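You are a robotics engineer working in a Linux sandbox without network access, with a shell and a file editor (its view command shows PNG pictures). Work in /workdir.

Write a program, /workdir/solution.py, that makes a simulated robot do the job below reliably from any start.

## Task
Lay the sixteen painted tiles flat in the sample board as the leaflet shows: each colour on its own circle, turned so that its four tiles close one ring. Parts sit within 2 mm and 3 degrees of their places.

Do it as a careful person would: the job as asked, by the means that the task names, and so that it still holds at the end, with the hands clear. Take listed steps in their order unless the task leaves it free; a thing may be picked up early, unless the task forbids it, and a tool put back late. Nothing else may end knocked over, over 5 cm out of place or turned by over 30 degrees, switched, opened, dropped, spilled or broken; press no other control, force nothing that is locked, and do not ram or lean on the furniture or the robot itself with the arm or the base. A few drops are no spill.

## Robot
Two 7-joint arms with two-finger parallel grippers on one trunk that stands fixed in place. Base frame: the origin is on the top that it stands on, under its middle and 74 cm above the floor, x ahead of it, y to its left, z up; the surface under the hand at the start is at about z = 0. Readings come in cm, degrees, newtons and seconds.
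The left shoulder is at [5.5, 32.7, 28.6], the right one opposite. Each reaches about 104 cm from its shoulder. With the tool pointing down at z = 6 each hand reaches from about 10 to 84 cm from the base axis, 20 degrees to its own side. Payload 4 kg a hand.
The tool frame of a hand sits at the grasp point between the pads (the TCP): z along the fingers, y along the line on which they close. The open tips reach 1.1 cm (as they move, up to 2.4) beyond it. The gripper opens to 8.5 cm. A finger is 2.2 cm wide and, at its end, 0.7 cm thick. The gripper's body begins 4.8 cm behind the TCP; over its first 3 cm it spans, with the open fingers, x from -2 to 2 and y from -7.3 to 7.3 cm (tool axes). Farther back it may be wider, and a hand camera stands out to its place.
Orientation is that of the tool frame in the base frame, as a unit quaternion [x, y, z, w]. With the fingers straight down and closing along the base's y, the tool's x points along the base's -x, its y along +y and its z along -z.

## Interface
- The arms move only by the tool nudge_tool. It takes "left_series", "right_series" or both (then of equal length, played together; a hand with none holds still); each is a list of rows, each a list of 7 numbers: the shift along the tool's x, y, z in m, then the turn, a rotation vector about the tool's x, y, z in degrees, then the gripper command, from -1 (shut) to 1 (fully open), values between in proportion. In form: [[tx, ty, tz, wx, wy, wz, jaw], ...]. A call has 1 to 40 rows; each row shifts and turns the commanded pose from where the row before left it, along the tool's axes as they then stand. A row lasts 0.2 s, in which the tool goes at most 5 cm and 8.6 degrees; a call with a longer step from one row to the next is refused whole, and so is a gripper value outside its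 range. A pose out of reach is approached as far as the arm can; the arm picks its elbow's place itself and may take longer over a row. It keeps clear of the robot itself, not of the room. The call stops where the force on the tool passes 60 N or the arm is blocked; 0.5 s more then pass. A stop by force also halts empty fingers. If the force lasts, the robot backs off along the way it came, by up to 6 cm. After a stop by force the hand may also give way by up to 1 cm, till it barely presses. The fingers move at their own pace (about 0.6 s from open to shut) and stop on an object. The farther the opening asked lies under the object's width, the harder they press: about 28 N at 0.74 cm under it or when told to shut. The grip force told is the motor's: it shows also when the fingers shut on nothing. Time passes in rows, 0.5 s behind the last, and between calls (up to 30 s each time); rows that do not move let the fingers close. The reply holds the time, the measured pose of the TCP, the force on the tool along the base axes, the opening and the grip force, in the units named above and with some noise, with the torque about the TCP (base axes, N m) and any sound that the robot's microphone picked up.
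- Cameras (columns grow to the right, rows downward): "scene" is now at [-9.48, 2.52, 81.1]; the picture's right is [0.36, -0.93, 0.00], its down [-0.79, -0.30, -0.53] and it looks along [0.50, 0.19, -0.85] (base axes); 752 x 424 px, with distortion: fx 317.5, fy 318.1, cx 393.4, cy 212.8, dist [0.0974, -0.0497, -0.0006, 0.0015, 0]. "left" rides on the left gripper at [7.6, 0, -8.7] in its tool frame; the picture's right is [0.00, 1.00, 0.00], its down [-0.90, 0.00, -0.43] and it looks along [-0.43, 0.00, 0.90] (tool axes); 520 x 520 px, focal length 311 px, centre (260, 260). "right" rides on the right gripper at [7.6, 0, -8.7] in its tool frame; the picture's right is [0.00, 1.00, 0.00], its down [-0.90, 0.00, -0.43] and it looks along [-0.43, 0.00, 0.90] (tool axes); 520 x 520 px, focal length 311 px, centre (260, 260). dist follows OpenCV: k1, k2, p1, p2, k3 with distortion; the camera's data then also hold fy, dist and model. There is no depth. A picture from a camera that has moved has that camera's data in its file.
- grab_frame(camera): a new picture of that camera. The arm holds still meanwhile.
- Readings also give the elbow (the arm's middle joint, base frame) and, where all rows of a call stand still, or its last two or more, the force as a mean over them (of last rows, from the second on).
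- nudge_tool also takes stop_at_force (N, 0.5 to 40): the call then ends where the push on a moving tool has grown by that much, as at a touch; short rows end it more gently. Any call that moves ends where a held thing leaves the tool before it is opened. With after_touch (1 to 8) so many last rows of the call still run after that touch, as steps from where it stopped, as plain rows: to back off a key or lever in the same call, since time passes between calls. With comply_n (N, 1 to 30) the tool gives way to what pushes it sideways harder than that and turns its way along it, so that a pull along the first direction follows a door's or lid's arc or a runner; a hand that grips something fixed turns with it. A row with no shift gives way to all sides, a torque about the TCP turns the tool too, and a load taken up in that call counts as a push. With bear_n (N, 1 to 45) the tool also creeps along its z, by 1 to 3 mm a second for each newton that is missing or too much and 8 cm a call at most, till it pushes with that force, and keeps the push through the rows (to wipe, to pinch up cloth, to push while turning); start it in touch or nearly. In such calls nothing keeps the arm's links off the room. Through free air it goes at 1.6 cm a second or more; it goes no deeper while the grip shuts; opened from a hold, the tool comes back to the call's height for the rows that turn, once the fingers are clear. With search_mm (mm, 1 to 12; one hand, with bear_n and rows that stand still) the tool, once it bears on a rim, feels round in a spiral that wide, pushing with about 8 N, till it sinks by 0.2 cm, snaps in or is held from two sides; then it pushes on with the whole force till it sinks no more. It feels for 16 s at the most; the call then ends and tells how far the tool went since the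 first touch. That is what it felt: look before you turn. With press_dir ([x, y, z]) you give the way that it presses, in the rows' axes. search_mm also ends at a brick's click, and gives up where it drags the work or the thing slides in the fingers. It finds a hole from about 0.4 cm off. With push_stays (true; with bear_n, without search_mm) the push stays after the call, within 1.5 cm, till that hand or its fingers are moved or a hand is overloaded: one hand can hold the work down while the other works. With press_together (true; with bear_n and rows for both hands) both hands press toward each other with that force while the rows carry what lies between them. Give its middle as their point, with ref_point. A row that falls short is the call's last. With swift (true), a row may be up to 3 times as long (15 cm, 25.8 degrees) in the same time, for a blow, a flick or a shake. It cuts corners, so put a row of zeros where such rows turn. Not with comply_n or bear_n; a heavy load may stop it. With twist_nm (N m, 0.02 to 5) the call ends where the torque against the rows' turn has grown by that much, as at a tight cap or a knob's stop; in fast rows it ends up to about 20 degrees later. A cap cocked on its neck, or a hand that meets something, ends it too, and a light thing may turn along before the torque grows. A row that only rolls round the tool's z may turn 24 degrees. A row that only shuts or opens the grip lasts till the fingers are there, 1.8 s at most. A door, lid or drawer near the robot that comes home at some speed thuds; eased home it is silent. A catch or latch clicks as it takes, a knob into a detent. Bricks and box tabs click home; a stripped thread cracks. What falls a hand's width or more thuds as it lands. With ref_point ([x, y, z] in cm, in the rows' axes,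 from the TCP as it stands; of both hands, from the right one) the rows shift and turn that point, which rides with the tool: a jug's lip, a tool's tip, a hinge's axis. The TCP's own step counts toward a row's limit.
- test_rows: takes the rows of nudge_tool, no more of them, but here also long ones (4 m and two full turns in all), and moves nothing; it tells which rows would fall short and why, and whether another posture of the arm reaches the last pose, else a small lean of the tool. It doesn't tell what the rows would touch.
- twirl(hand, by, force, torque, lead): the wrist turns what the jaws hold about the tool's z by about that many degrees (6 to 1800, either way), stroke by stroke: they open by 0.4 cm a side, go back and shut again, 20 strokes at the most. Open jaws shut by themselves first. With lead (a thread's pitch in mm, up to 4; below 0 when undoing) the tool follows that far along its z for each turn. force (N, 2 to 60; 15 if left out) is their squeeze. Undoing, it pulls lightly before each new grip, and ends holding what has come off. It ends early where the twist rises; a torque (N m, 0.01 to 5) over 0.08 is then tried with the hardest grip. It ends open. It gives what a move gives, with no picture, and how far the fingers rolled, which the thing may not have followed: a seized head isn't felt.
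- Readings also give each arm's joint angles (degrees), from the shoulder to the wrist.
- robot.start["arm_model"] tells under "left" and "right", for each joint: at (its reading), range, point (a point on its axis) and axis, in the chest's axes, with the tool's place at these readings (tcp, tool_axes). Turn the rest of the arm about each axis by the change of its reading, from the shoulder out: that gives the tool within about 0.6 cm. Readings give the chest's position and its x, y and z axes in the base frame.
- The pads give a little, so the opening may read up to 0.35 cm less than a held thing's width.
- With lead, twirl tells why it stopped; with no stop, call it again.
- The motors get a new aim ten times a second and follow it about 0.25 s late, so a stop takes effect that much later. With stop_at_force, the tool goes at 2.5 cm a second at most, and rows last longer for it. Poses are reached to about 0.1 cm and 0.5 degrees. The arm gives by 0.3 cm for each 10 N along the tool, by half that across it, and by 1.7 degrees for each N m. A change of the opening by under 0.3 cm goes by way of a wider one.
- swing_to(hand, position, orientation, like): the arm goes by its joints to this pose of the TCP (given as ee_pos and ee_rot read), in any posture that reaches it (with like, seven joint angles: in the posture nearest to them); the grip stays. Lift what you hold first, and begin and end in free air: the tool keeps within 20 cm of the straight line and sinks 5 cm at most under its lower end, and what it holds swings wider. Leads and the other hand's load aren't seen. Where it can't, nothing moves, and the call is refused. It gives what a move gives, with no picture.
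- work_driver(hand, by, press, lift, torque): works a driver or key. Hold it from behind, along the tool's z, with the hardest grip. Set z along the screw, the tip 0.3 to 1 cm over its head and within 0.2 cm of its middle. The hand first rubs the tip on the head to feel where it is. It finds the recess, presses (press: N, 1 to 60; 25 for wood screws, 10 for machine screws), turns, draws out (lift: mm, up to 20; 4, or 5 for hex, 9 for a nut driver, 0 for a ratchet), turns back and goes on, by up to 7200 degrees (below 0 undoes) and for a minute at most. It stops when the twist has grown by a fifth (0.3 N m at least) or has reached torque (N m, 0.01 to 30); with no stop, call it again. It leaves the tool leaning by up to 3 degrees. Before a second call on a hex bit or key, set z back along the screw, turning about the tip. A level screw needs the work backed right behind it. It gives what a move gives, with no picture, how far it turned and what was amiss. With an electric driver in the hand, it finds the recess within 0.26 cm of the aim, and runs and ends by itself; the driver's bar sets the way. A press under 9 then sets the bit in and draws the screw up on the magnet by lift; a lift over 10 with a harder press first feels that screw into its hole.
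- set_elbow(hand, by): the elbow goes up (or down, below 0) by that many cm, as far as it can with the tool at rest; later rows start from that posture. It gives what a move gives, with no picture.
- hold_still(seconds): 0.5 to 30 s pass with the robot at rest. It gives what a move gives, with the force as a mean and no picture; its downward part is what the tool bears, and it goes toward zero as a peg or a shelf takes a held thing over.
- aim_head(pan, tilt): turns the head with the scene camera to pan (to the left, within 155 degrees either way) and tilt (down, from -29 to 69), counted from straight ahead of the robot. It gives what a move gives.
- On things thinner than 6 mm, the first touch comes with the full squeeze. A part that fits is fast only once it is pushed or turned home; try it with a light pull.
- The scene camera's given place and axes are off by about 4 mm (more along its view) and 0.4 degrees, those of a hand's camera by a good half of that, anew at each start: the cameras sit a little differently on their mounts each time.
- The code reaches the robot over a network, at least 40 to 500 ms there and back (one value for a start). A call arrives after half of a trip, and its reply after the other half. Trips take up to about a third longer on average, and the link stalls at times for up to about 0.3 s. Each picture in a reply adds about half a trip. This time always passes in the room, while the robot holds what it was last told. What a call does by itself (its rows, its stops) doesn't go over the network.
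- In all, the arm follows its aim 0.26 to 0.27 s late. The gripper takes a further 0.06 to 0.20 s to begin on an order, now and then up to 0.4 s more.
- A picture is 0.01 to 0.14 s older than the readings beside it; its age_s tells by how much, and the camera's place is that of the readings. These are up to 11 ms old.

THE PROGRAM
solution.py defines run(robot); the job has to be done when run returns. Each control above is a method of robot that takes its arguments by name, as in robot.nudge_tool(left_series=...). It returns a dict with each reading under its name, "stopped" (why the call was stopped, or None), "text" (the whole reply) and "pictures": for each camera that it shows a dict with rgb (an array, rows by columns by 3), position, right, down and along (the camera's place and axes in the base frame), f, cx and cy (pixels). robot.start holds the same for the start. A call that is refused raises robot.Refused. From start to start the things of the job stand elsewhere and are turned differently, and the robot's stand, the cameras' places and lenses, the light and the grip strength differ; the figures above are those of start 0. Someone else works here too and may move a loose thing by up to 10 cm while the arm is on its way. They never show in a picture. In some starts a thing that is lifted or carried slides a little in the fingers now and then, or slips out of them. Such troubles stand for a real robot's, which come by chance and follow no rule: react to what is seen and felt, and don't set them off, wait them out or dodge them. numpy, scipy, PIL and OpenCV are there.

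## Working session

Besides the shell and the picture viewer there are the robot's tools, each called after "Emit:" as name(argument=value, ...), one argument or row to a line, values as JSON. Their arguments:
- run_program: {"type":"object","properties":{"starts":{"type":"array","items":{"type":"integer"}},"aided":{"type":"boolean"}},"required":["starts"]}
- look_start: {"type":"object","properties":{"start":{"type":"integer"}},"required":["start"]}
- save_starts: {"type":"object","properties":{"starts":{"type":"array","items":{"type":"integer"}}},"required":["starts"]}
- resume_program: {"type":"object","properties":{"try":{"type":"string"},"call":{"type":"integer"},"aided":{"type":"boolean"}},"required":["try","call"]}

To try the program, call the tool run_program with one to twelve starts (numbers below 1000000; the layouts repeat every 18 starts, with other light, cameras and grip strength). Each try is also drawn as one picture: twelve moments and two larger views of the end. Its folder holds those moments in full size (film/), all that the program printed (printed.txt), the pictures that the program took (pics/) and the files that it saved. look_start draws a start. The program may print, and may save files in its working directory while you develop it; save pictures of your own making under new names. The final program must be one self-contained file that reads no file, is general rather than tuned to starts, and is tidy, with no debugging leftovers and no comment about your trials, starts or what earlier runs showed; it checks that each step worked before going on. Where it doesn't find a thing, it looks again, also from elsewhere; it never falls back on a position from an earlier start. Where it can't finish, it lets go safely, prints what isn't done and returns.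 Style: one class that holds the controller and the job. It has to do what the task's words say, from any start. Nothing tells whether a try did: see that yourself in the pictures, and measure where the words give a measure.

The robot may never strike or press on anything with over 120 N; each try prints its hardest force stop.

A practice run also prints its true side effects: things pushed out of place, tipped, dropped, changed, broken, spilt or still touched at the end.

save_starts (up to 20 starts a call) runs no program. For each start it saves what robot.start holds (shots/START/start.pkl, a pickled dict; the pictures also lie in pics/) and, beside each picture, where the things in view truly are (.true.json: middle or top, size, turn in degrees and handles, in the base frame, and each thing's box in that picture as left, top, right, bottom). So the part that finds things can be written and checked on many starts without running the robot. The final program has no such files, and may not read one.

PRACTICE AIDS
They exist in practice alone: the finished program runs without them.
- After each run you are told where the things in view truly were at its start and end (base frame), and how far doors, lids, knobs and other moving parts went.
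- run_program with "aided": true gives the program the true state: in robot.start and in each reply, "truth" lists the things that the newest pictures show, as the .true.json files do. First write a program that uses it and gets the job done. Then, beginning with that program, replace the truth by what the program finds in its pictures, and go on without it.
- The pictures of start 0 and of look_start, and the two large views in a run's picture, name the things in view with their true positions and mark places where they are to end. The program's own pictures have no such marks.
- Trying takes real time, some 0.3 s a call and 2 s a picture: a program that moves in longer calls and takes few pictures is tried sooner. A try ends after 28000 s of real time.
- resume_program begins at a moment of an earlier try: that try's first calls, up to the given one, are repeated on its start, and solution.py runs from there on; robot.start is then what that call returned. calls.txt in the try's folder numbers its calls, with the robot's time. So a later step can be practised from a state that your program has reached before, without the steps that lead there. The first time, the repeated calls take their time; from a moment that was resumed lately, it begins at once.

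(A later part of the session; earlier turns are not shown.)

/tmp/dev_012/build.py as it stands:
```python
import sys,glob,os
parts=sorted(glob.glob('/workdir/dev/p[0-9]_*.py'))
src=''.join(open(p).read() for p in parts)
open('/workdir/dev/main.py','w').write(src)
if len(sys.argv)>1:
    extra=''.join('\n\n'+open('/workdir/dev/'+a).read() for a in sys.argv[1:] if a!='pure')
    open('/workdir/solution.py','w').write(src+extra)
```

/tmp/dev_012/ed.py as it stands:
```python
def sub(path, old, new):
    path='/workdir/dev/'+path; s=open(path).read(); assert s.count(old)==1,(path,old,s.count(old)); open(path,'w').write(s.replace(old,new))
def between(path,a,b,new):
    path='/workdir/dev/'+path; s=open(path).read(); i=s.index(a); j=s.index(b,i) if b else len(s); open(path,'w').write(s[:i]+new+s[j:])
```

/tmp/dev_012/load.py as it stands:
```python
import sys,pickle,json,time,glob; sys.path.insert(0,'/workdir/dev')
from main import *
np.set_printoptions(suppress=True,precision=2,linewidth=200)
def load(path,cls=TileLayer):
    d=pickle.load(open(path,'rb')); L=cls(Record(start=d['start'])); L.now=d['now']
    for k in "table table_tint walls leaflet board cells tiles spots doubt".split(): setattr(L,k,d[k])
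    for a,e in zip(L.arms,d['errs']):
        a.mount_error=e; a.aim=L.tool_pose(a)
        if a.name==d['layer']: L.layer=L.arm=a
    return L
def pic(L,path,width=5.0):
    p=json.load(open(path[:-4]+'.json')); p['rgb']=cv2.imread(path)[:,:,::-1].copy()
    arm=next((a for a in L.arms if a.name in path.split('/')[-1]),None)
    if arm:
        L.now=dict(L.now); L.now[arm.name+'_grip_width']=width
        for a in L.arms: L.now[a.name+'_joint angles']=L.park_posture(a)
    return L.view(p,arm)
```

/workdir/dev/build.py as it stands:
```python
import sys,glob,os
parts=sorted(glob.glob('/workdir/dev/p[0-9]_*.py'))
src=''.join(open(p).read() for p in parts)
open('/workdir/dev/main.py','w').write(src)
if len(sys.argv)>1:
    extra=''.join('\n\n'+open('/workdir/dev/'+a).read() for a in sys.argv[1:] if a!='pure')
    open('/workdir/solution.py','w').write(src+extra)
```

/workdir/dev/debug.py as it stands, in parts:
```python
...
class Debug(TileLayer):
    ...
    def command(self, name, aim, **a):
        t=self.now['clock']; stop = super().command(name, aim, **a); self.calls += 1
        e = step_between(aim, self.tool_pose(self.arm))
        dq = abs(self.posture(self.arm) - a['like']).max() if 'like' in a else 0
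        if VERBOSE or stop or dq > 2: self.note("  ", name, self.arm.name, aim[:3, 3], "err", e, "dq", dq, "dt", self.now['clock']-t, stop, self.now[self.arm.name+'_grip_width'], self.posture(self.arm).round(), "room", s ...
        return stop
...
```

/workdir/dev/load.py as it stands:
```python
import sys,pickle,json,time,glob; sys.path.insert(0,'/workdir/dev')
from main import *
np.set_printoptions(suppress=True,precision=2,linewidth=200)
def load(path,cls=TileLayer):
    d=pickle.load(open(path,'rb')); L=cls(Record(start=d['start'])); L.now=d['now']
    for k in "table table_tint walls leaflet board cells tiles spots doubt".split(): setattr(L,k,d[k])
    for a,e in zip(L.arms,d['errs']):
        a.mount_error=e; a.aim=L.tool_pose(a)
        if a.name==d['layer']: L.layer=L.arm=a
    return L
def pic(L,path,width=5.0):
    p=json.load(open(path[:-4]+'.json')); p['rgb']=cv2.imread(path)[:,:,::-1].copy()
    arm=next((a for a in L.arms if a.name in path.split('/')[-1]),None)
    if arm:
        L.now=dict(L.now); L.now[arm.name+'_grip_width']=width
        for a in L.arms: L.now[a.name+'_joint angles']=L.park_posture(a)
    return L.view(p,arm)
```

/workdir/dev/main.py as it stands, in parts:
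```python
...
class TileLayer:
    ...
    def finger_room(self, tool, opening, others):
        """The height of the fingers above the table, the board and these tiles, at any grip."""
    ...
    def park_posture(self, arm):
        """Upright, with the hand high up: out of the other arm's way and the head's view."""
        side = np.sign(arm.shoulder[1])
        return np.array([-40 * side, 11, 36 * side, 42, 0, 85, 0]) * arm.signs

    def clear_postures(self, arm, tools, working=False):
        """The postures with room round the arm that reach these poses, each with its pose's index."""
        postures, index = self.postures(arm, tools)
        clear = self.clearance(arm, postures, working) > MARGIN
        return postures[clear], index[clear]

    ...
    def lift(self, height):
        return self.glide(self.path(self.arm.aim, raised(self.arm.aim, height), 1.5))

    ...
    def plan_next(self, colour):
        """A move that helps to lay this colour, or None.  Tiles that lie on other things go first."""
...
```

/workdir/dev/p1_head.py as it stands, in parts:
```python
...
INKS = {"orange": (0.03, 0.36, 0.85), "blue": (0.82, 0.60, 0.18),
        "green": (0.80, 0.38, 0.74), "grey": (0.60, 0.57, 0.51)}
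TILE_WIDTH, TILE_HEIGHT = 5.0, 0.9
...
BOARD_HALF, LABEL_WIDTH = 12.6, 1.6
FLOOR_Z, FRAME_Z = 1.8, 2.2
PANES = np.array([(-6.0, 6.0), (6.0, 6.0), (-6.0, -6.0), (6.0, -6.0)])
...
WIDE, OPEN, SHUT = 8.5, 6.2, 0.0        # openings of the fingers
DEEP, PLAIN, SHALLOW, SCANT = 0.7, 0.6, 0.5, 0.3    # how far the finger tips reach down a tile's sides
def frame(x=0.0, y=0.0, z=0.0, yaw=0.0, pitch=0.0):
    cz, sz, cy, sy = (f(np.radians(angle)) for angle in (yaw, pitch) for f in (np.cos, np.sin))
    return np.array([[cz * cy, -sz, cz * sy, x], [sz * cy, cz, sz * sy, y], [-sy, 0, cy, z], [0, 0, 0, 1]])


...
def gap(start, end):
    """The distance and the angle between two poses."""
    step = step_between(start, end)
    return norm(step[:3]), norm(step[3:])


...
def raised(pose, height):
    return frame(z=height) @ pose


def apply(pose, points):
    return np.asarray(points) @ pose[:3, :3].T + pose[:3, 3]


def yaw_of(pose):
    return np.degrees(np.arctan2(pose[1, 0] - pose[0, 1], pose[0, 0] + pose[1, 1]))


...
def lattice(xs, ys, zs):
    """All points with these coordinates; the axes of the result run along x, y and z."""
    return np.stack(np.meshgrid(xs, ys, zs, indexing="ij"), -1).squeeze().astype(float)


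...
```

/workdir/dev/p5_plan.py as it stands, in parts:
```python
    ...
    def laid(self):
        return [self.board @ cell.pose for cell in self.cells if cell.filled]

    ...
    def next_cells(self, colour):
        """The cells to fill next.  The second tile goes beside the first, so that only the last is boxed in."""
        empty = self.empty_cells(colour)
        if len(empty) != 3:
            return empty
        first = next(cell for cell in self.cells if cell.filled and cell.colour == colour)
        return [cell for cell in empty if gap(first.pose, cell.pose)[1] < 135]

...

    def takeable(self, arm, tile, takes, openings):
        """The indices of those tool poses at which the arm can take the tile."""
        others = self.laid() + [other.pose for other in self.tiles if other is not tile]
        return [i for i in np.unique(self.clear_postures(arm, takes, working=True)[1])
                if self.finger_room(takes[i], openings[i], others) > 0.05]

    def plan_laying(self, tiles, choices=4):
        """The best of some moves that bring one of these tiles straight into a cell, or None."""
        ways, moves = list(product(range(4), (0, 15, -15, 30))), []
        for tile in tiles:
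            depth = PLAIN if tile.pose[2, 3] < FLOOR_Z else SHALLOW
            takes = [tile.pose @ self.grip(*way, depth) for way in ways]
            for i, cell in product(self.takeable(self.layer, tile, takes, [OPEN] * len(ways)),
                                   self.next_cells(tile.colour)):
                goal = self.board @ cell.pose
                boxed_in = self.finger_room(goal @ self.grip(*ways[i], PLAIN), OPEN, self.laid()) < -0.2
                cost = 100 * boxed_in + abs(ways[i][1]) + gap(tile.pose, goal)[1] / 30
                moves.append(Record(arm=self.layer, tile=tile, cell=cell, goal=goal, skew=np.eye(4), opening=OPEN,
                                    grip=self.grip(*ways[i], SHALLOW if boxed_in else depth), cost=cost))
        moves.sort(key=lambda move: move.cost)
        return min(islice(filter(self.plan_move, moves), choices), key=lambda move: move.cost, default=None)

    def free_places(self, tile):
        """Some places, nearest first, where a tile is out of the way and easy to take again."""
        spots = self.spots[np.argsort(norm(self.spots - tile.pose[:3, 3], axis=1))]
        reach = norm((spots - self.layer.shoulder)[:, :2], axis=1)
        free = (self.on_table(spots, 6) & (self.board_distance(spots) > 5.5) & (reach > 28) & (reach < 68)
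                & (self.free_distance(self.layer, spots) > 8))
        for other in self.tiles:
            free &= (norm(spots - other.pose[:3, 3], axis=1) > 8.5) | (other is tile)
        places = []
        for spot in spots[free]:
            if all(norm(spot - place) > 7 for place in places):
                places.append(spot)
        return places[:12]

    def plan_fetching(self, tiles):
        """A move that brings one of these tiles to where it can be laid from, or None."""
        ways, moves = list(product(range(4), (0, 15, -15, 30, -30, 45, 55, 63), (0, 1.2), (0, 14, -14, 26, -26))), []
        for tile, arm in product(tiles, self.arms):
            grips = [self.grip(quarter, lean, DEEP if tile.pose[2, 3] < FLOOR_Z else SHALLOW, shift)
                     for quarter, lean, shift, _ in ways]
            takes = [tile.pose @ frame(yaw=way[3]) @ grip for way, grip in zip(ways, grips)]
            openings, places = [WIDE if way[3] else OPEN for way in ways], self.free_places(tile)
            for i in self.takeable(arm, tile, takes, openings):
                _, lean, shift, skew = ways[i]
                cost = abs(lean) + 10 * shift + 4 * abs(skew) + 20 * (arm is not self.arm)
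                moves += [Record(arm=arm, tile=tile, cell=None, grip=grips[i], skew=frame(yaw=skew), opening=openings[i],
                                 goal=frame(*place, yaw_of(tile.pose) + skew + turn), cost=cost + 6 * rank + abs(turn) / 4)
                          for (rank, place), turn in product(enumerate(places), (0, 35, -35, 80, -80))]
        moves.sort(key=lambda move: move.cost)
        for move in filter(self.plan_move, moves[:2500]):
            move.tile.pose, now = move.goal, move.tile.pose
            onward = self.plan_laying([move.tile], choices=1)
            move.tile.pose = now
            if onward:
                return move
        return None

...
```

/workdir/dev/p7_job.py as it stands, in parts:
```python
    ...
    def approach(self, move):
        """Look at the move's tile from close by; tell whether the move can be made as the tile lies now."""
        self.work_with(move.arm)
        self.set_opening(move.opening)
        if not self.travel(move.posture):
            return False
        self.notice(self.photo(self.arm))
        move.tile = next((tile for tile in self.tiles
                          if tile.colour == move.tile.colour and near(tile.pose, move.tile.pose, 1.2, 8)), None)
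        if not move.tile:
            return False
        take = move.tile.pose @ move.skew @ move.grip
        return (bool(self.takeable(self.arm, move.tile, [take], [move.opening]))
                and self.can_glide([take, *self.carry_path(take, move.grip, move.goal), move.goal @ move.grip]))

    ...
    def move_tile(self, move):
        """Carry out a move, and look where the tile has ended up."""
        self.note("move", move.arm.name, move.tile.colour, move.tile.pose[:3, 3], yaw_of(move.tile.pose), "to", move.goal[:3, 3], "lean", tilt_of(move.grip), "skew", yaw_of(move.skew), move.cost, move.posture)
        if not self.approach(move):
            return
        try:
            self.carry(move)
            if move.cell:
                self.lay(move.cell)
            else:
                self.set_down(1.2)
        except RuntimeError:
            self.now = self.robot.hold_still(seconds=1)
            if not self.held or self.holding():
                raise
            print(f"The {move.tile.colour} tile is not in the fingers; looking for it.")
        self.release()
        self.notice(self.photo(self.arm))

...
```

```bash
cd /workdir/dev; cat p4_see.py
```

```text
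    # ------------------------------------------------------------------ pictures

    @staticmethod
    def camera_pose(picture):
        pose = frame(*picture["position"])
        axes = np.transpose([picture["right"], picture["down"], picture["along"]])
        pose[:3, :3] = Rotation.from_matrix(axes).as_matrix()
        return pose

    def view(self, picture, arm=None, tool=None):
        """A picture with its camera, and with a mask of where the robot does not block it.

        With a tool pose, the camera is put where the hand would hold it then."""
        given = self.camera_pose(picture) if tool is None else tool @ arm.mount
        view = Record(rgb=np.asarray(picture["rgb"], np.float32), given=given, pose=given, tool=None,
                      focal=np.array([picture["f"], picture.get("fy", picture["f"])]),
                      centre=np.array([picture["cx"], picture["cy"]]) - 0.5,
                      lens=np.array(picture.get("dist", np.zeros(5))))
        view.open = np.ones(view.rgb.shape[:2], np.uint8)
        if arm:
            view.pose, view.tool = given @ motion(arm.mount_error), given @ inv(arm.mount)
            width = self.now[arm.name + "_grip_width"]
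            tip, half = np.interp(width, *TIP_REACH), width / 2
            self.hide(view, view.tool, lattice([-4, 3.9], [-4, 4], [-7.6]))
            for side in (-1, 1):
                finger = lattice([-1.2, 1.2], side * (half + np.array([-0.03, 0.9])), [tip + 0.1, tip - 4])
                joints = lattice([-2.0, 2.0], side * (half + np.array([-0.4, 3.6])), [tip - 3.6, -6.5])
                self.hide(view, view.tool, finger)
                self.hide(view, view.tool, joints)
        centres, radii = self.robot_balls(without=arm)
        for centre, radius in zip(apply(inv(view.pose), centres), radii):
            if centre[2] > radius:
                self.hide(view, view.pose, centre + 1.1 * radius * circle(range(0, 360, 30))
                          @ np.linalg.svd(centre[None])[2][[1, 2, 0]])
        return view

    def photo(self, arm=None):
        """A new view from a hand's camera, or else from the head's."""
        camera = arm.name if arm else "scene"
        return self.view(self.robot.grab_frame(camera=camera)["pictures"][camera], arm)

    @staticmethod
    def project(view, points):
        local = (points - view.pose[:3, 3]) @ view.pose[:3, :3]
        flat = local[..., :2] / np.maximum(local[..., 2:], 0.1)
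        if view.lens.any():
            square = np.minimum((flat ** 2).sum(-1, keepdims=True), 2.0)
            flat = flat * (1 + view.lens[0] * square + view.lens[1] * square ** 2)
        return flat * view.focal + view.centre

    def sample(self, view, image, points):
        """What an image of this view holds at these points; zero outside it."""
        pixels = self.project(view, points).clip(-1e4, 1e4).astype(np.float32)
        return cv2.remap(image, pixels if pixels.ndim == 3 else pixels[:, None], None, cv2.INTER_LINEAR).reshape(
            points.shape[:-1] + image.shape[2:])

    def hide(self, view, pose, corners, mask=None):
        """Strike the part of a convex body that is before the camera from the view's mask, or another."""
        corners = apply(inv(view.pose) @ pose, corners.reshape(-1, 3))
        ahead, behind = corners[corners[:, 2] > 0.5], corners[corners[:, 2] <= 0.5]
        cuts = [a + (b - a) * (a[2] - 0.5) / (a[2] - b[2]) for a in ahead for b in behind]
        if len(ahead):
            pixels = self.project(view, apply(view.pose, [*ahead, *cuts]))
            cv2.fillConvexPoly(view.open if mask is None else mask, cv2.convexHull(np.int32(pixels.round())), 0)

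    def mask(self, view, tiles=(), board=False):
        """The view's mask without the leaflet, the held tile and these other things."""
        mask = view.open.copy()
        if self.leaflet is not None:
            ends = LEAFLET_LENGTH / 2 + 0.5
            self.hide(view, self.leaflet, np.array([(x, *p) for x in (-ends, ends) for p in LEAFLET_PROFILE]), mask)
        if board:
            self.hide(view, self.board, lattice([-13.4, 13.4], [-15, 13.4], [0, 2.7]), mask)
        if self.held and view.tool is not None:
            tiles = [*tiles, view.tool @ self.held.pose]
        for pose in tiles:
            self.hide(view, pose, lattice([-2.7, 2.7], [-2.7, 2.7], [0.05, -TILE_HEIGHT]), mask)
        return mask

    @staticmethod
    def tints(view):
        light = np.log(blurred(view.rgb, 0.8) + 6)
        return np.dstack([light[..., 1] - light[..., 0], light[..., 2] - light[..., 1]])

    def table_share(self, view):
        """For each pixel 1 if it has the colour of the table on which the robot stands."""
        tints = self.tints(view)
        if self.table_tint is None:
            around = circle(range(-90, 91, 3)) * np.arange(8, 22)[:, None, None]
            self.table_tint = np.median(self.sample(view, tints, around)[self.sample(view, view.open, around) > 0], 0)
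        return (norm(tints - self.table_tint, axis=2) < 0.5 * norm(self.table_tint)).astype(np.float32)

    @staticmethod
    def best_match(images, patterns, turns, scale):
        """For each pixel the best sum of the patterns' fits over these turns, and that turn."""
        half = len(patterns[0]) // 2
        images = [np.pad(np.float32(image), half) for image in images]
        scores = np.array([sum(cv2.matchTemplate(
            image, cv2.warpAffine(np.float32(pattern), cv2.getRotationMatrix2D((half, half), turn, 1), pattern.shape),
            cv2.TM_CCORR) for image, pattern in zip(images, patterns)) for turn in turns])
        return scores.max(0) / scale, np.asarray(turns)[scores.argmax(0)]

    # ------------------------------------------------------------------ the table and the leaflet

    def find_table(self, views):
        """Find the table's outline.  Walls may stand just beyond it, so the arms stay inside."""
        points = lattice(np.arange(-100, 150.0), np.arange(-150, 150.0), [0])
        seen = sum(self.sample(view, self.table_share(view) * view.open, points) > 0.5 for view in views)
        seen = cv2.morphologyEx(np.uint8(seen > 0), cv2.MORPH_OPEN, np.ones((3, 3), np.uint8))
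        _, labels, stats, _ = cv2.connectedComponentsWithStats(seen)
        top = (seen > 0) & (stats[labels, cv2.CC_STAT_AREA] > 150)
        if not top.any():
            raise RuntimeError("the table is not in sight")
        middle, size, yaw = cv2.minAreaRect(points[top, :2].astype(np.float32))
        self.table = Record(pose=frame(*middle, 0, yaw), half=np.array(size) / 2 + 0.5)
        centres, radii = (part[len(MAST_BALLS):] for part in self.robot_balls())
        taken = apply(inv(self.table.pose), centres)[:, :2]
        self.walls = (np.minimum(-self.table.half - 2.3, (taken - radii[:, None]).min(0) - MARGIN),
                      np.maximum(self.table.half + 2.3, (taken + radii[:, None]).max(0) + MARGIN))

    def on_table(self, points, rim=0.0):
        return (abs(apply(inv(self.table.pose), points)[..., :2]) < self.table.half - rim).all(-1)

    def table_plan(self, height):
        """Points 0.5 cm apart over the whole table."""
        reach = abs(self.table.pose[:2, :2]) @ self.table.half
        return lattice(*(np.arange(m - r, m + r, 0.5) for m, r in zip(self.table.pose[:2, 3], reach)), [height])

    def find_board_from_afar(self, view):
        """The board's rough pose, by its dark frame and pale panes, or None."""
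        points = self.table_plan(FRAME_Z)
        known = self.sample(view, view.open, points) * self.on_table(points)
        other = 1 - self.sample(view, self.table_share(view), points)
        light = self.sample(view, view.rgb.mean(2), points)
        dark = np.clip(2 - 1.6 * light / np.median(light[known * (1 - other) > 0.5]), 0, 1) * other

        local = lattice(np.arange(-21, 21.1, 0.5), np.arange(-21, 21.1, 0.5), [0])[..., :2]
        rim = (abs(local + [0, LABEL_WIDTH / 2]) - [BOARD_HALF, BOARD_HALF + LABEL_WIDTH / 2]).max(-1)
        pane = abs(abs(local) - PANES[1]).max(-1) < PANE_HALF
        bars = (abs(local).max(-1) < BOARD_HALF) & ~pane
        outline = np.float32((rim < 0) & (rim > -2)) - ((rim > 0) & (rim < 2))
        score, turn = self.best_match([known * (other - 0.5), known * dark],
                                      [outline / abs(outline).sum(), bars / bars.sum() - pane / pane.sum()],
                                      range(0, 360, 3), 1.0)
        best = np.unravel_index(score.argmax(), score.shape)
        self.note("board score", score[best])
        return frame(*points[best][:2], 0, turn[best]) if score[best] > 0.45 else None

    def find_leaflet(self, view):
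        """Find the leaflet by its long, pale lower edge; keep the known place if it is hidden."""
        points = self.table_plan(0)
        known = self.sample(view, view.open, points) * self.on_table(points, 1.5)
        known = known * (self.board_distance(points) > 0.5)
        table = self.sample(view, self.table_share(view), points)
        light = self.sample(view, view.rgb.mean(2), points)
        pale = (1 - table) * (light > 0.8 * np.median(light[known * table > 0.5]))

        local = lattice(np.arange(-23, 23.1, 0.5), np.arange(-23, 23.1, 0.5), [0])
        along, depth = abs(local[..., 0]) <= LEAFLET_LENGTH / 2, local[..., 1]
        front, back = np.float32(along & (depth < 0) & (depth > -1.6)), np.float32(along & (depth > 0) & (depth < 1.6))
        score, turn = self.best_match([known * table, known * pale], [front - back, back - front],
                                      np.arange(0, 360, 1.5), 2 * front.sum())
        needed = 0.6
        if self.leaflet is not None:
            shift = norm(points - self.leaflet[:3, 3], axis=2)
            score, needed = score * (shift < 20), 0.15 + score[shift < 1.5].max(initial=needed)
        best = np.unravel_index(score.argmax(), score.shape)
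        self.note("leaflet score", score[best], needed, points[best], turn[best])
        if score[best] > needed:
            self.leaflet = frame(*points[best], turn[best])

    # ------------------------------------------------------------------ the board

    @staticmethod
    def outline_board():
        """Points on the board's edges, and on the rings of the tiles once they are laid."""
        paper, face, edges = FLOOR_Z + 0.03, FLOOR_Z + TILE_HEIGHT, []

        def add(place, way, section, spread=1.0, cell=-1):
            """The way leads from pale to dark; the section is three of (offset along it, height)."""
            edges.append(([(*(place + offset * way), z) for offset, z in section], (*way, 0), spread, cell))

        for quarter in range(4):
            out, along = frame(yaw=90 * quarter)[:2, :2].T
            for number, pane in enumerate(PANES):
                for way in circle(90 * quarter + np.arange(10, 81, 7))[:, :2]:
                    add(pane + CIRCLE_RADII[0] * way, way, [(0, paper)] * 3)
                    add(pane + CIRCLE_RADII[1] * way, -way, [(0, paper)] * 3)
                    add(pane + 0.27 * (out + along) + 4.72 * way, -way, [(0, face)] * 3, 2.0, 4 * number + quarter)
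                for offset in np.outer([-1, 1], np.arange(0.8, 4.5, 0.45)).ravel():
                    add(pane + PANE_HALF * out + offset * along, out, [(0, paper), (0, FRAME_Z - 0.17), (0.12, FRAME_Z)])
            half, top = (BOARD_HALF + LABEL_WIDTH, FLOOR_Z) if quarter == 3 else (BOARD_HALF, FRAME_Z)
            for offset in np.arange(-11.5, 11.6, 0.5):
                add(half * out + offset * along, -out, [(0.1, 0), (0.1, top - 0.1), (0.2, top)], 2.5)
        sections, ways, spreads, cells = map(np.array, zip(*edges))
        return Record(sections=sections, ways=ways, spreads=spreads, cells=cells, outer=sections[:, 0, 2] == 0)

    def trace_board(self, view, board, reach):
        """Look for the board's edges within reach of where they should be."""
        edges, eye = self.outlines, apply(inv(board), view.pose[:3, 3])
        shadows = eye + (edges.sections - eye) * eye[2] / (eye[2] - edges.sections[..., 2:])
        row, offsets = np.arange(len(shadows)), np.linspace(-reach, reach, 33)
        points = edges.sections[row, (shadows * edges.ways[:, None]).sum(2).argmin(1)]
        lines = apply(board, points[:, None] + offsets[:, None] * edges.ways[:, None])
        loose, filled = [tile.pose for tile in self.tiles], [i for i, cell in enumerate(self.cells) if cell.filled]
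        visible = (self.sample(view, self.mask(view, loose + self.laid()), lines).all(1) & (edges.cells < 0)
                   | self.sample(view, self.mask(view, loose), lines).all(1) & np.isin(edges.cells, filled))

        colours = self.sample(view, view.rgb, lines) + 8
        pale = np.where(edges.outer[:, None], 1.5 * np.log(colours[..., 1] / colours[..., 0]),
                        colours.min(2) / colours.min(2).max(1, keepdims=True))
        fall = -np.gradient(cv2.GaussianBlur(pale, (9, 1), 1.5, borderType=cv2.BORDER_REPLICATE), axis=1)
        peak = fall[:, 1:-1].argmax(1) + 1
        before, top, after = (fall[row, peak + shift] for shift in (-1, 0, 1))
        offset = offsets[peak] + np.clip((before - after) / (before - 2 * top + after - 1e-9), -1, 1) * reach / 32
        found = visible & (pale[row, (peak - 8).clip(0)] - pale[row, (peak + 8).clip(0, 32)] > 0.15) & (top >= after)
        sights = apply(inv(view.pose) @ board, points + offset[:, None] * edges.ways)[found]
        return Record(points=points[found], ways=edges.ways[found], sights=sights, inner=~edges.outer[found],
                      spreads=edges.spreads[found] * (0.02 + norm(sights, axis=1) / view.focal[0]),
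                      expected=(visible & ~edges.outer).sum())

    def fit_board(self, views, board, reaches, arm=None):
        """Fit the board's pose to the views; with an arm, its camera's mounting as well.

        Gives the pose and the share of the visible edge points that agree with it."""
        for reach in reaches:
            traces = [self.trace_board(view, board, reach) for view in views]

            def misfit(change):
                errors = [change[:3] * [1, 1, 0.2], change[3:] * 2]
                to_board = inv(board @ frame(change[0], change[1], 0, change[2]))
                for view, trace in zip(views, traces):
                    camera = to_board @ (view.given @ motion(change[3:]) if arm else view.pose)
                    eye, rays = camera[:3, 3], trace.sights @ camera[:3, :3].T
                    hits = eye + rays * ((trace.points[:, 2] - eye[2]) / rays[:, 2])[:, None]
                    errors.append(((hits - trace.points) * trace.ways).sum(1) / trace.spreads)
                return np.concatenate(errors)

            fit = least_squares(misfit, np.r_[0, 0, 0, arm.mount_error if arm else []], loss="soft_l1", f_scale=0.3)
            board = board @ frame(fit.x[0], fit.x[1], 0, fit.x[2])
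            if arm:
                arm.mount_error = fit.x[3:]
                for view in views:
                    view.pose = view.given @ motion(arm.mount_error)
        agreeing = (abs(fit.fun[len(fit.x):]) < 1)[np.concatenate([trace.inner for trace in traces])].sum()
        self.note("board fit", board[:2, 3], yaw_of(board), agreeing, sum(t.expected for t in traces), np.median(abs(fit.fun)))
        return board, (agreeing + 3) / (sum(trace.expected for trace in traces) + 3)

    def read_circles(self, view):
        """Give each cell the colour of the circle in its pane."""
        arcs, likeness = circle([angle for angle in range(0, 360, 5) if 15 < angle % 90 < 75]), []
        for pane in PANES:
            middle = self.board @ frame(*pane, FLOOR_Z)
            ink, paper = (apply(middle, radius * arcs) for radius in (np.mean(CIRCLE_RADII), 3.0))
            seen = self.sample(view, view.open, ink) * self.sample(view, view.open, paper) > 0
            ratio = self.sample(view, view.rgb, ink)[seen] / self.sample(view, view.rgb, paper)[seen]
            likeness.append(self.ink_likeness(1 - np.median(ratio, 0)) if seen.sum() > 4 else np.zeros(4))
        colours = [list(INKS)[i] for i in linear_sum_assignment(np.array(likeness), maximize=True)[1]]
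        self.cells = [Record(colour=colour, filled=False, presses=0,
                             pose=frame(*pane, FLOOR_Z + TILE_HEIGHT, turn) @ frame(CELL_OFFSET, CELL_OFFSET))
                      for colour, pane in zip(colours, PANES) for turn in (0, 90, 180, 270)]

    # ------------------------------------------------------------------ the tiles

    @staticmethod
    def paint_ornament():
        """A tile's face as points, and how dark the paint is at each."""
        points = lattice(np.arange(-37, 38) / 16, np.arange(-37, 38) / 16, [0])
        places = points[..., :2] + TILE_WIDTH / 2
        radius = norm(places - 0.12, axis=2)

        def cover(depth):
            return np.clip(depth / 0.08 + 0.5, 0, 1)

        ink = np.maximum(0.41 * cover(radius - 3.95), cover(radius - 4.12)) * cover(4.72 - radius)
        for darkness, half_width, course in STROKES:
            if len(course) > 1:
                spline = make_interp_spline(np.linspace(0, 1, len(course)), course, k=min(3, len(course) - 1))
                course = spline(np.linspace(0, 1, 80))
            ink = np.maximum(ink, darkness * cover(half_width - cKDTree(course).query(places)[0]))
        return Record(points=points, ink=np.maximum(ink, ink.T).astype(np.float32),
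                      band=abs(radius - 4.42) < 0.18)

    @staticmethod
    def ink_likeness(absorbed):
        inks = np.array(list(INKS.values()))
        return inks @ absorbed / norm(inks, axis=1) / (norm(absorbed) + 1e-6)

    def fit_tile(self, view, pose, mask, level=False):
        """Fit the ornament to a tile near this pose, or give None.  A level tile keeps its height."""
        face, eye = self.ornament, view.pose[:3, 3]
        grain = norm(pose[:3, 3] - eye) / view.focal[0]
        for stage, blur in enumerate([0.28] * 3 + [0.18] * 3 + [0.11] * 2 + [0.06] * 3):
            seen = self.sample(view, mask, apply(pose, face.points)) > 0
            if seen.mean() < 0.55:
                return None
            # Only the detail is compared, so that shade and gloss do not count.
            fine, wide = 16 * max(blur, 0.6 * grain), 16 * (0.25 + 2 * blur)
            light = np.log(self.sample(view, view.rgb, apply(pose, face.points)) + 20)
            detail = (blurred(light, fine, seen) - blurred(light, wide, seen))[seen]
            ink = blurred(face.ink, np.hypot(fine, 10 * grain), seen) - blurred(face.ink, wide, seen)
            slope = ink[seen] @ detail / (ink[seen] @ ink[seen])
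            shown = detail @ slope / (slope @ slope + 1e-9)
            if slope.min() > -0.05 or (match := np.corrcoef(shown, ink[seen])[0, 1]) < (0.55 if stage > 2 else 0.15):
                return None

            # How the ornament would slide over the tile's plane if the tile shifted or turned.
            points = face.points[seen]
            rays = points - apply(inv(pose), eye)
            slide = 16 * np.stack(np.gradient(ink), -1)[seen]
            slide = np.c_[slide, -(slide * rays[:, :2]).sum(1) / rays[:, 2]]
            moves = np.c_[slide, np.radians(np.cross(points, slide))]
            moves[:, 2:5] *= stage > 2 and not level
            terms = np.c_[-moves, ink[seen, None] * (points + [0, 0, 1])]
            trust = np.ones(len(shown))
            for _ in range(2):
                weighted = terms.T * trust
                change = np.linalg.solve(weighted @ terms + np.diag([.3] * 3 + [.003] * 6), weighted @ shown)
                trust = 1 / (1 + ((shown - terms @ change) / 0.15) ** 2)
            pose = pose @ motion(np.clip(change[:6], [-.5] * 3 + [-8] * 3, [.5] * 3 + [8] * 3))
        if match < 0.72 or (seen & face.band).sum() < 50:
            return None
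        absorbed = 1 - np.exp(np.median(light[seen & face.band], 0) - np.median(light[seen & (face.ink < 0.01)], 0))
        return Record(pose=pose, colour=list(INKS)[self.ink_likeness(absorbed).argmax()], match=match, grain=grain, absorbed=absorbed)

    def tile_planes(self, eye):
        """Where a tile's face may be, as a pose and half sizes: on the table, on the board, leaning on it."""
        planes = [(frame(*eye[:2], TILE_HEIGHT), (42, 42)), (raised(self.board, FRAME_Z + TILE_HEIGHT), (17, 18))]
        for quarter, slope in product(range(4), (25, 45)):
            edge = frame(yaw=90 * quarter) @ frame(BOARD_HALF + LABEL_WIDTH * (quarter == 3), 0, FRAME_Z, pitch=slope)
            planes.append((self.board @ edge @ frame(1.5, 0, TILE_HEIGHT), (5, 18)))
        return planes

    def find_tiles(self, view):
        """The tiles in a hand's view, except those that are laid."""
        mask, eye = self.mask(view), view.pose[:3, 3]
        light = blurred(view.rgb[..., 1] + view.rgb.min(2), max(0.5, 0.1 * view.focal[0] / eye[2]))
        disc = np.float32(norm(lattice(range(-9, 10), range(-9, 10), [0]), axis=2) <= 9.3)
        pattern = blurred(self.ornament.ink, 3.5)[1::4, 1::4]
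        pattern = (np.average(pattern, weights=disc) - pattern) * disc
        laid, found = self.laid(), []
        for plane, halves in self.tile_planes(eye):
            local = lattice(*(np.arange(-half, half, 0.25) for half in halves), [0])
            points = apply(plane, local)
            plan = blurred(self.sample(view, light, points), 0.7)
            mean, square = (self.best_match([image], [disc], [0], disc.sum())[0] for image in (plan, plan ** 2))
            spread = np.sqrt(np.maximum(square - mean ** 2, (0.04 * mean + 1) ** 2) * disc.sum())
            score, turn = self.best_match([plan], [pattern], range(0, 360, 12), spread * norm(pattern))
            if tilt_of(plane) > 1:
                mask = self.mask(view, laid + [tile.pose for tile in found])
            score *= self.sample(view, mask, points) * (abs(local[..., :2]) < np.subtract(halves, 2.5)).all(-1)
            score *= self.on_table(points, -3) & (norm(points - eye, axis=2) < 55)
            score *= (self.board_distance(points) > 1.5) | (plane[2, 3] > TILE_HEIGHT)
            peaks = np.argwhere((score > 0.5) & (score == cv2.dilate(score, np.ones((13, 13)))))
            for peak in sorted(map(tuple, peaks), key=lambda at: -score[at])[:30]:
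                guess = plane @ frame(*local[peak], turn[peak])
                known = laid + [tile.pose for tile in found]
                if any(gap(guess, tile.pose)[0] < 3 for tile in found) or any(near(guess, pose, 0.9, 15) for pose in laid):
                    continue
                tile = self.measure_tile(view, guess, mask)
                if tile and not any(near(tile.pose, pose, 0.7, 15) for pose in known):
                    found.append(tile)
        return found

    def measure_tile(self, view, guess, mask):
        """Fit a loose tile: flat on the table, unless the picture clearly shows it otherwise."""
        free = self.fit_tile(view, guess, mask)
        eye, near = view.pose[:3, 3], free.pose if free else guess
        place = eye + (near[:3, 3] - eye) * (eye[2] - TILE_HEIGHT) / (eye[2] - near[2, 3])
        flat = self.fit_tile(view, frame(*place, yaw_of(near)), mask, level=True)
        if flat and self.board_distance(place) > 2 and not (free and 1 - flat.match > 1.5 * (1 - free.match) + 0.01):
            return flat
        return free if free and 0.5 < free.pose[2, 3] < 5 and tilt_of(free.pose) < 60 else None

    def note(self, *words):
        pass
```

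```bash
cd /workdir/dev; cat > /tmp/e1.py <<'EOF'
from ed import *
between('p5_plan.py','    def takeable(self','    def free_places','''    def room_to_take(self, move):
        """How much room the fingers have when they take the move's tile."""
        others = self.laid() + [other.pose for other in self.tiles if other is not move.tile]
        return self.finger_room(move.tile.pose @ move.skew @ move.grip, move.opening, others)

    def takings(self, arm, tile, ways, depth):
        """The ways in which the arm can take the tile, as moves without a goal.  Tight spots allow less depth."""
        moves = [Record(arm=arm, tile=tile, skew=frame(yaw=skew), opening=WIDE if skew else OPEN,
                        grip=self.grip(quarter, lean, depth, shift), cost=abs(lean) + 10 * shift + 4 * abs(skew))
                 for quarter, lean, shift, skew in ways]
        takes = [tile.pose @ move.skew @ move.grip for move in moves]
        for move in (moves[i] for i in np.unique(self.clear_postures(arm, takes, working=True)[1])):
            lack = max(0.0, 0.12 - self.room_to_take(move))
            move.grip, move.depth, move.cost = raised(move.grip, lack), depth - lack, move.cost + 100 * lack
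            if move.depth > SCANT and self.room_to_take(move) > 0.05:
                yield move

    def plan_laying(self, tiles, choices=4):
        """The best of some moves that bring one of these tiles straight into a cell, or None."""
        ways, moves = list(product(range(4), (0, 15, -15, 30), [0], [0])), []
        for tile in tiles:
            for taking, cell in product(self.takings(self.layer, tile, ways, PLAIN), self.next_cells(tile.colour)):
                move = Record(**vars(taking), cell=cell, goal=self.board @ cell.pose)
                move.cost += gap(tile.pose, move.goal)[1] / 30
                if self.finger_room(move.goal @ move.grip, OPEN, self.laid()) < -0.3:   # it has to be let fall
                    move.grip, move.cost = raised(move.grip, max(0.0, move.depth - SHALLOW)), move.cost + 100
                moves.append(move)
        moves.sort(key=lambda move: move.cost)
        return min(islice(filter(self.plan_move, moves), choices), key=lambda move: move.cost, default=None)

''')
between('p5_plan.py','''        for tile, arm in product(tiles, self.arms):
            grips''','''        moves.sort(key=lambda move: move.cost)
        for move in filter''','''        for tile, arm in product(tiles, self.arms):
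            places = list(enumerate(self.free_places(tile)))
            for taking, (rank, place), turn in product(self.takings(arm, tile, ways, DEEP), places, (0, 35, -35, 80, -80)):
                move = Record(**vars(taking), cell=None, goal=frame(*place, yaw_of(tile.pose @ taking.skew) + turn))
                move.cost += 6 * rank + abs(turn) / 4 + 20 * (arm is not self.arm)
                moves.append(move)
''')
sub('p7_job.py','''        return (bool(self.takeable(self.arm, move.tile, [take], [move.opening]))
''','''        return (self.room_to_take(move) > -0.03 and len(self.clear_postures(self.arm, take, working=True)[0]) > 0
''')
sub('p7_job.py','''looking for it.")
''','''looking for it.")
            self.lift(1.5)
''')
sub('debug.py','self.now[\'clock\']-t, stop,','self.now[\'clock\']-t, stop, self.now["stopped"],')
EOF
python3 /tmp/e1.py 2>&1 || (PYTHONPATH=/workdir/dev python3 /tmp/e1.py); python3 build.py; cd ..; time python3 dev/fake.py lay/1.pkl lay/15.pkl
```

```text
Traceback (most recent call last):
  File "/tmp/e1.py", line 1, in <module>
    from ed import *
ModuleNotFoundError: No module named 'ed'
All sixteen tiles are laid.
lay/1.pkl right 16 laid; sim 583 cpu 23 leans [15, 30, 30, 15, 15] fetches [('right', 30, 0), ('right', 15, 0), ('left', 45, 0), ('left', 0, 0)]
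All sixteen tiles are laid.
lay/15.pkl right 16 laid; sim 612 cpu 30 leans [30, 15, 15, 30, 15] fetches [('left', 30, 0), ('left', 15, 0), ('left', 15, 0), ('left', 15, 0)]
real	0m53.801s
user	0m45.021s
sys	0m8.928s
```

```bash
cd /workdir/dev; cat > t_odd.py <<'EOF'
from load import *
rng=np.random.default_rng(1)
for p in sys.argv[1:]:
    L=load(p); L.now=dict(L.now)
    for a in L.arms: L.now[a.name+'_joint angles']=L.park_posture(a)
    L.arm=L.layer; print(p,L.layer.name,L.board[:2,3],yaw_of(L.board),flush=True)
    def test(pose):
        t=Record(pose=pose,colour=rng.choice(list(INKS)),grain=.05,match=1); L.tiles=[t]
        m=L.plan_next(t.colour)
        return 'X' if m is None else ('L' if m.cell else 'f')+f'{m.depth:.2f}'
    for quarter in range(4):
      for slope in (28,40):
        row=[]
        for turn in (0,10,20,30,45):
            H=BOARD_HALF+LABEL_WIDTH*(quarter==3)
            edge=L.board@frame(yaw=90*quarter)@frame(H,rng.uniform(-9,9),FRAME_Z if quarter!=3 else FLOOR_Z,pitch=slope)
            pose=edge@frame(0,0,TILE_HEIGHT,turn)
            low=apply(pose,lattice([-2.5,2.5],[-2.5,2.5],[-.9]).reshape(-1,3))[:,2].min()
            pose=edge@frame(low/np.sin(np.radians(slope)),0,TILE_HEIGHT,turn)
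            row.append(test(pose))
        print('lean',quarter,slope,row,flush=True)
    print('frame',[test(L.board@frame(*rng.uniform(-12,12,2),3.1,rng.uniform(0,360))) for _ in range(10)],flush=True)
    print('pane',[test(L.board@frame(*PANES[rng.integers(4)]+rng.uniform(-1.6,1.6,2),2.7,rng.uniform(0,360))) for _ in range(10)],flush=True)
    print('cell',[test(L.board@L.cells[rng.integers(16)].pose@frame(yaw=90*rng.integers(4))) for _ in range(10)],flush=True)
EOF
cd ..; time python3 dev/t_odd.py lay/15.pkl lay/1.pkl
```

```text
lay/15.pkl right [24.86 13.23] -96.11949862975627
lean 0 28 ['L0.60', 'L0.60', 'L0.60', 'L0.60', 'L0.60']
lean 0 40 ['L0.60', 'f0.52', 'L0.60', 'L0.60', 'L0.60']
lean 1 28 ['L0.60', 'L0.60', 'L0.60', 'L0.60', 'L0.60']
lean 1 40 ['L0.60', 'L0.60', 'L0.60', 'L0.60', 'L0.60']
lean 2 28 ['L0.60', 'L0.60', 'L0.60', 'L0.60', 'L0.60']
lean 2 40 ['L0.60', 'f0.70', 'L0.60', 'f0.70', 'f0.70']
lean 3 28 ['L0.60', 'L0.60', 'L0.60', 'L0.60', 'L0.60']
lean 3 40 ['f0.70', 'f0.64', 'f0.70', 'L0.60', 'f0.70']
frame ['L0.60', 'L0.60', 'L0.60', 'L0.60', 'L0.60', 'L0.60', 'L0.60', 'L0.60', 'L0.60', 'L0.60']
pane ['L0.38', 'L0.38', 'L0.38', 'L0.38', 'L0.38', 'L0.38', 'L0.38', 'L0.38', 'L0.38', 'L0.38']
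cell ['L0.38', 'L0.38', 'L0.38', 'L0.38', 'L0.38', 'L0.38', 'L0.38', 'L0.38', 'L0.38', 'L0.38']
lay/1.pkl right [45.45  3.05] -1.0598374878960934
lean 0 28 ['L0.60', 'L0.60', 'L0.60', 'L0.60', 'L0.60']
lean 0 40 ['L0.60', 'L0.60', 'L0.60', 'L0.60', 'L0.60']
lean 1 28 ['f0.70', 'f0.70', 'f0.70', 'f0.70', 'f0.70']
lean 1 40 ['f0.70', 'f0.69', 'f0.70', 'f0.70', 'f0.70']
lean 2 28 ['L0.60', 'L0.60', 'L0.60', 'L0.60', 'L0.60']
lean 2 40 ['L0.60', 'L0.60', 'L0.60', 'L0.60', 'L0.60']
lean 3 28 ['L0.60', 'L0.45', 'L0.58', 'L0.60', 'L0.60']
lean 3 40 ['L0.50', 'L0.36', 'L0.60', 'L0.57', 'L0.60']
frame ['L0.60', 'L0.60', 'L0.60', 'L0.60', 'L0.60', 'L0.60', 'L0.60', 'L0.60', 'L0.60', 'L0.60']
pane ['L0.38', 'L0.38', 'L0.38', 'L0.38', 'L0.38', 'L0.38', 'L0.38', 'L0.38', 'L0.38', 'L0.38']
cell ['L0.38', 'L0.38', 'L0.38', 'L0.38', 'L0.38', 'L0.38', 'L0.38', 'L0.38', 'L0.38', 'L0.38']
real	1m7.844s
user	0m49.432s
sys	0m18.549s
```

```bash
cd /workdir; python3 dev/build.py debug.py; cp -r dev /tmp/dev_015
```

```text
(no output)
```

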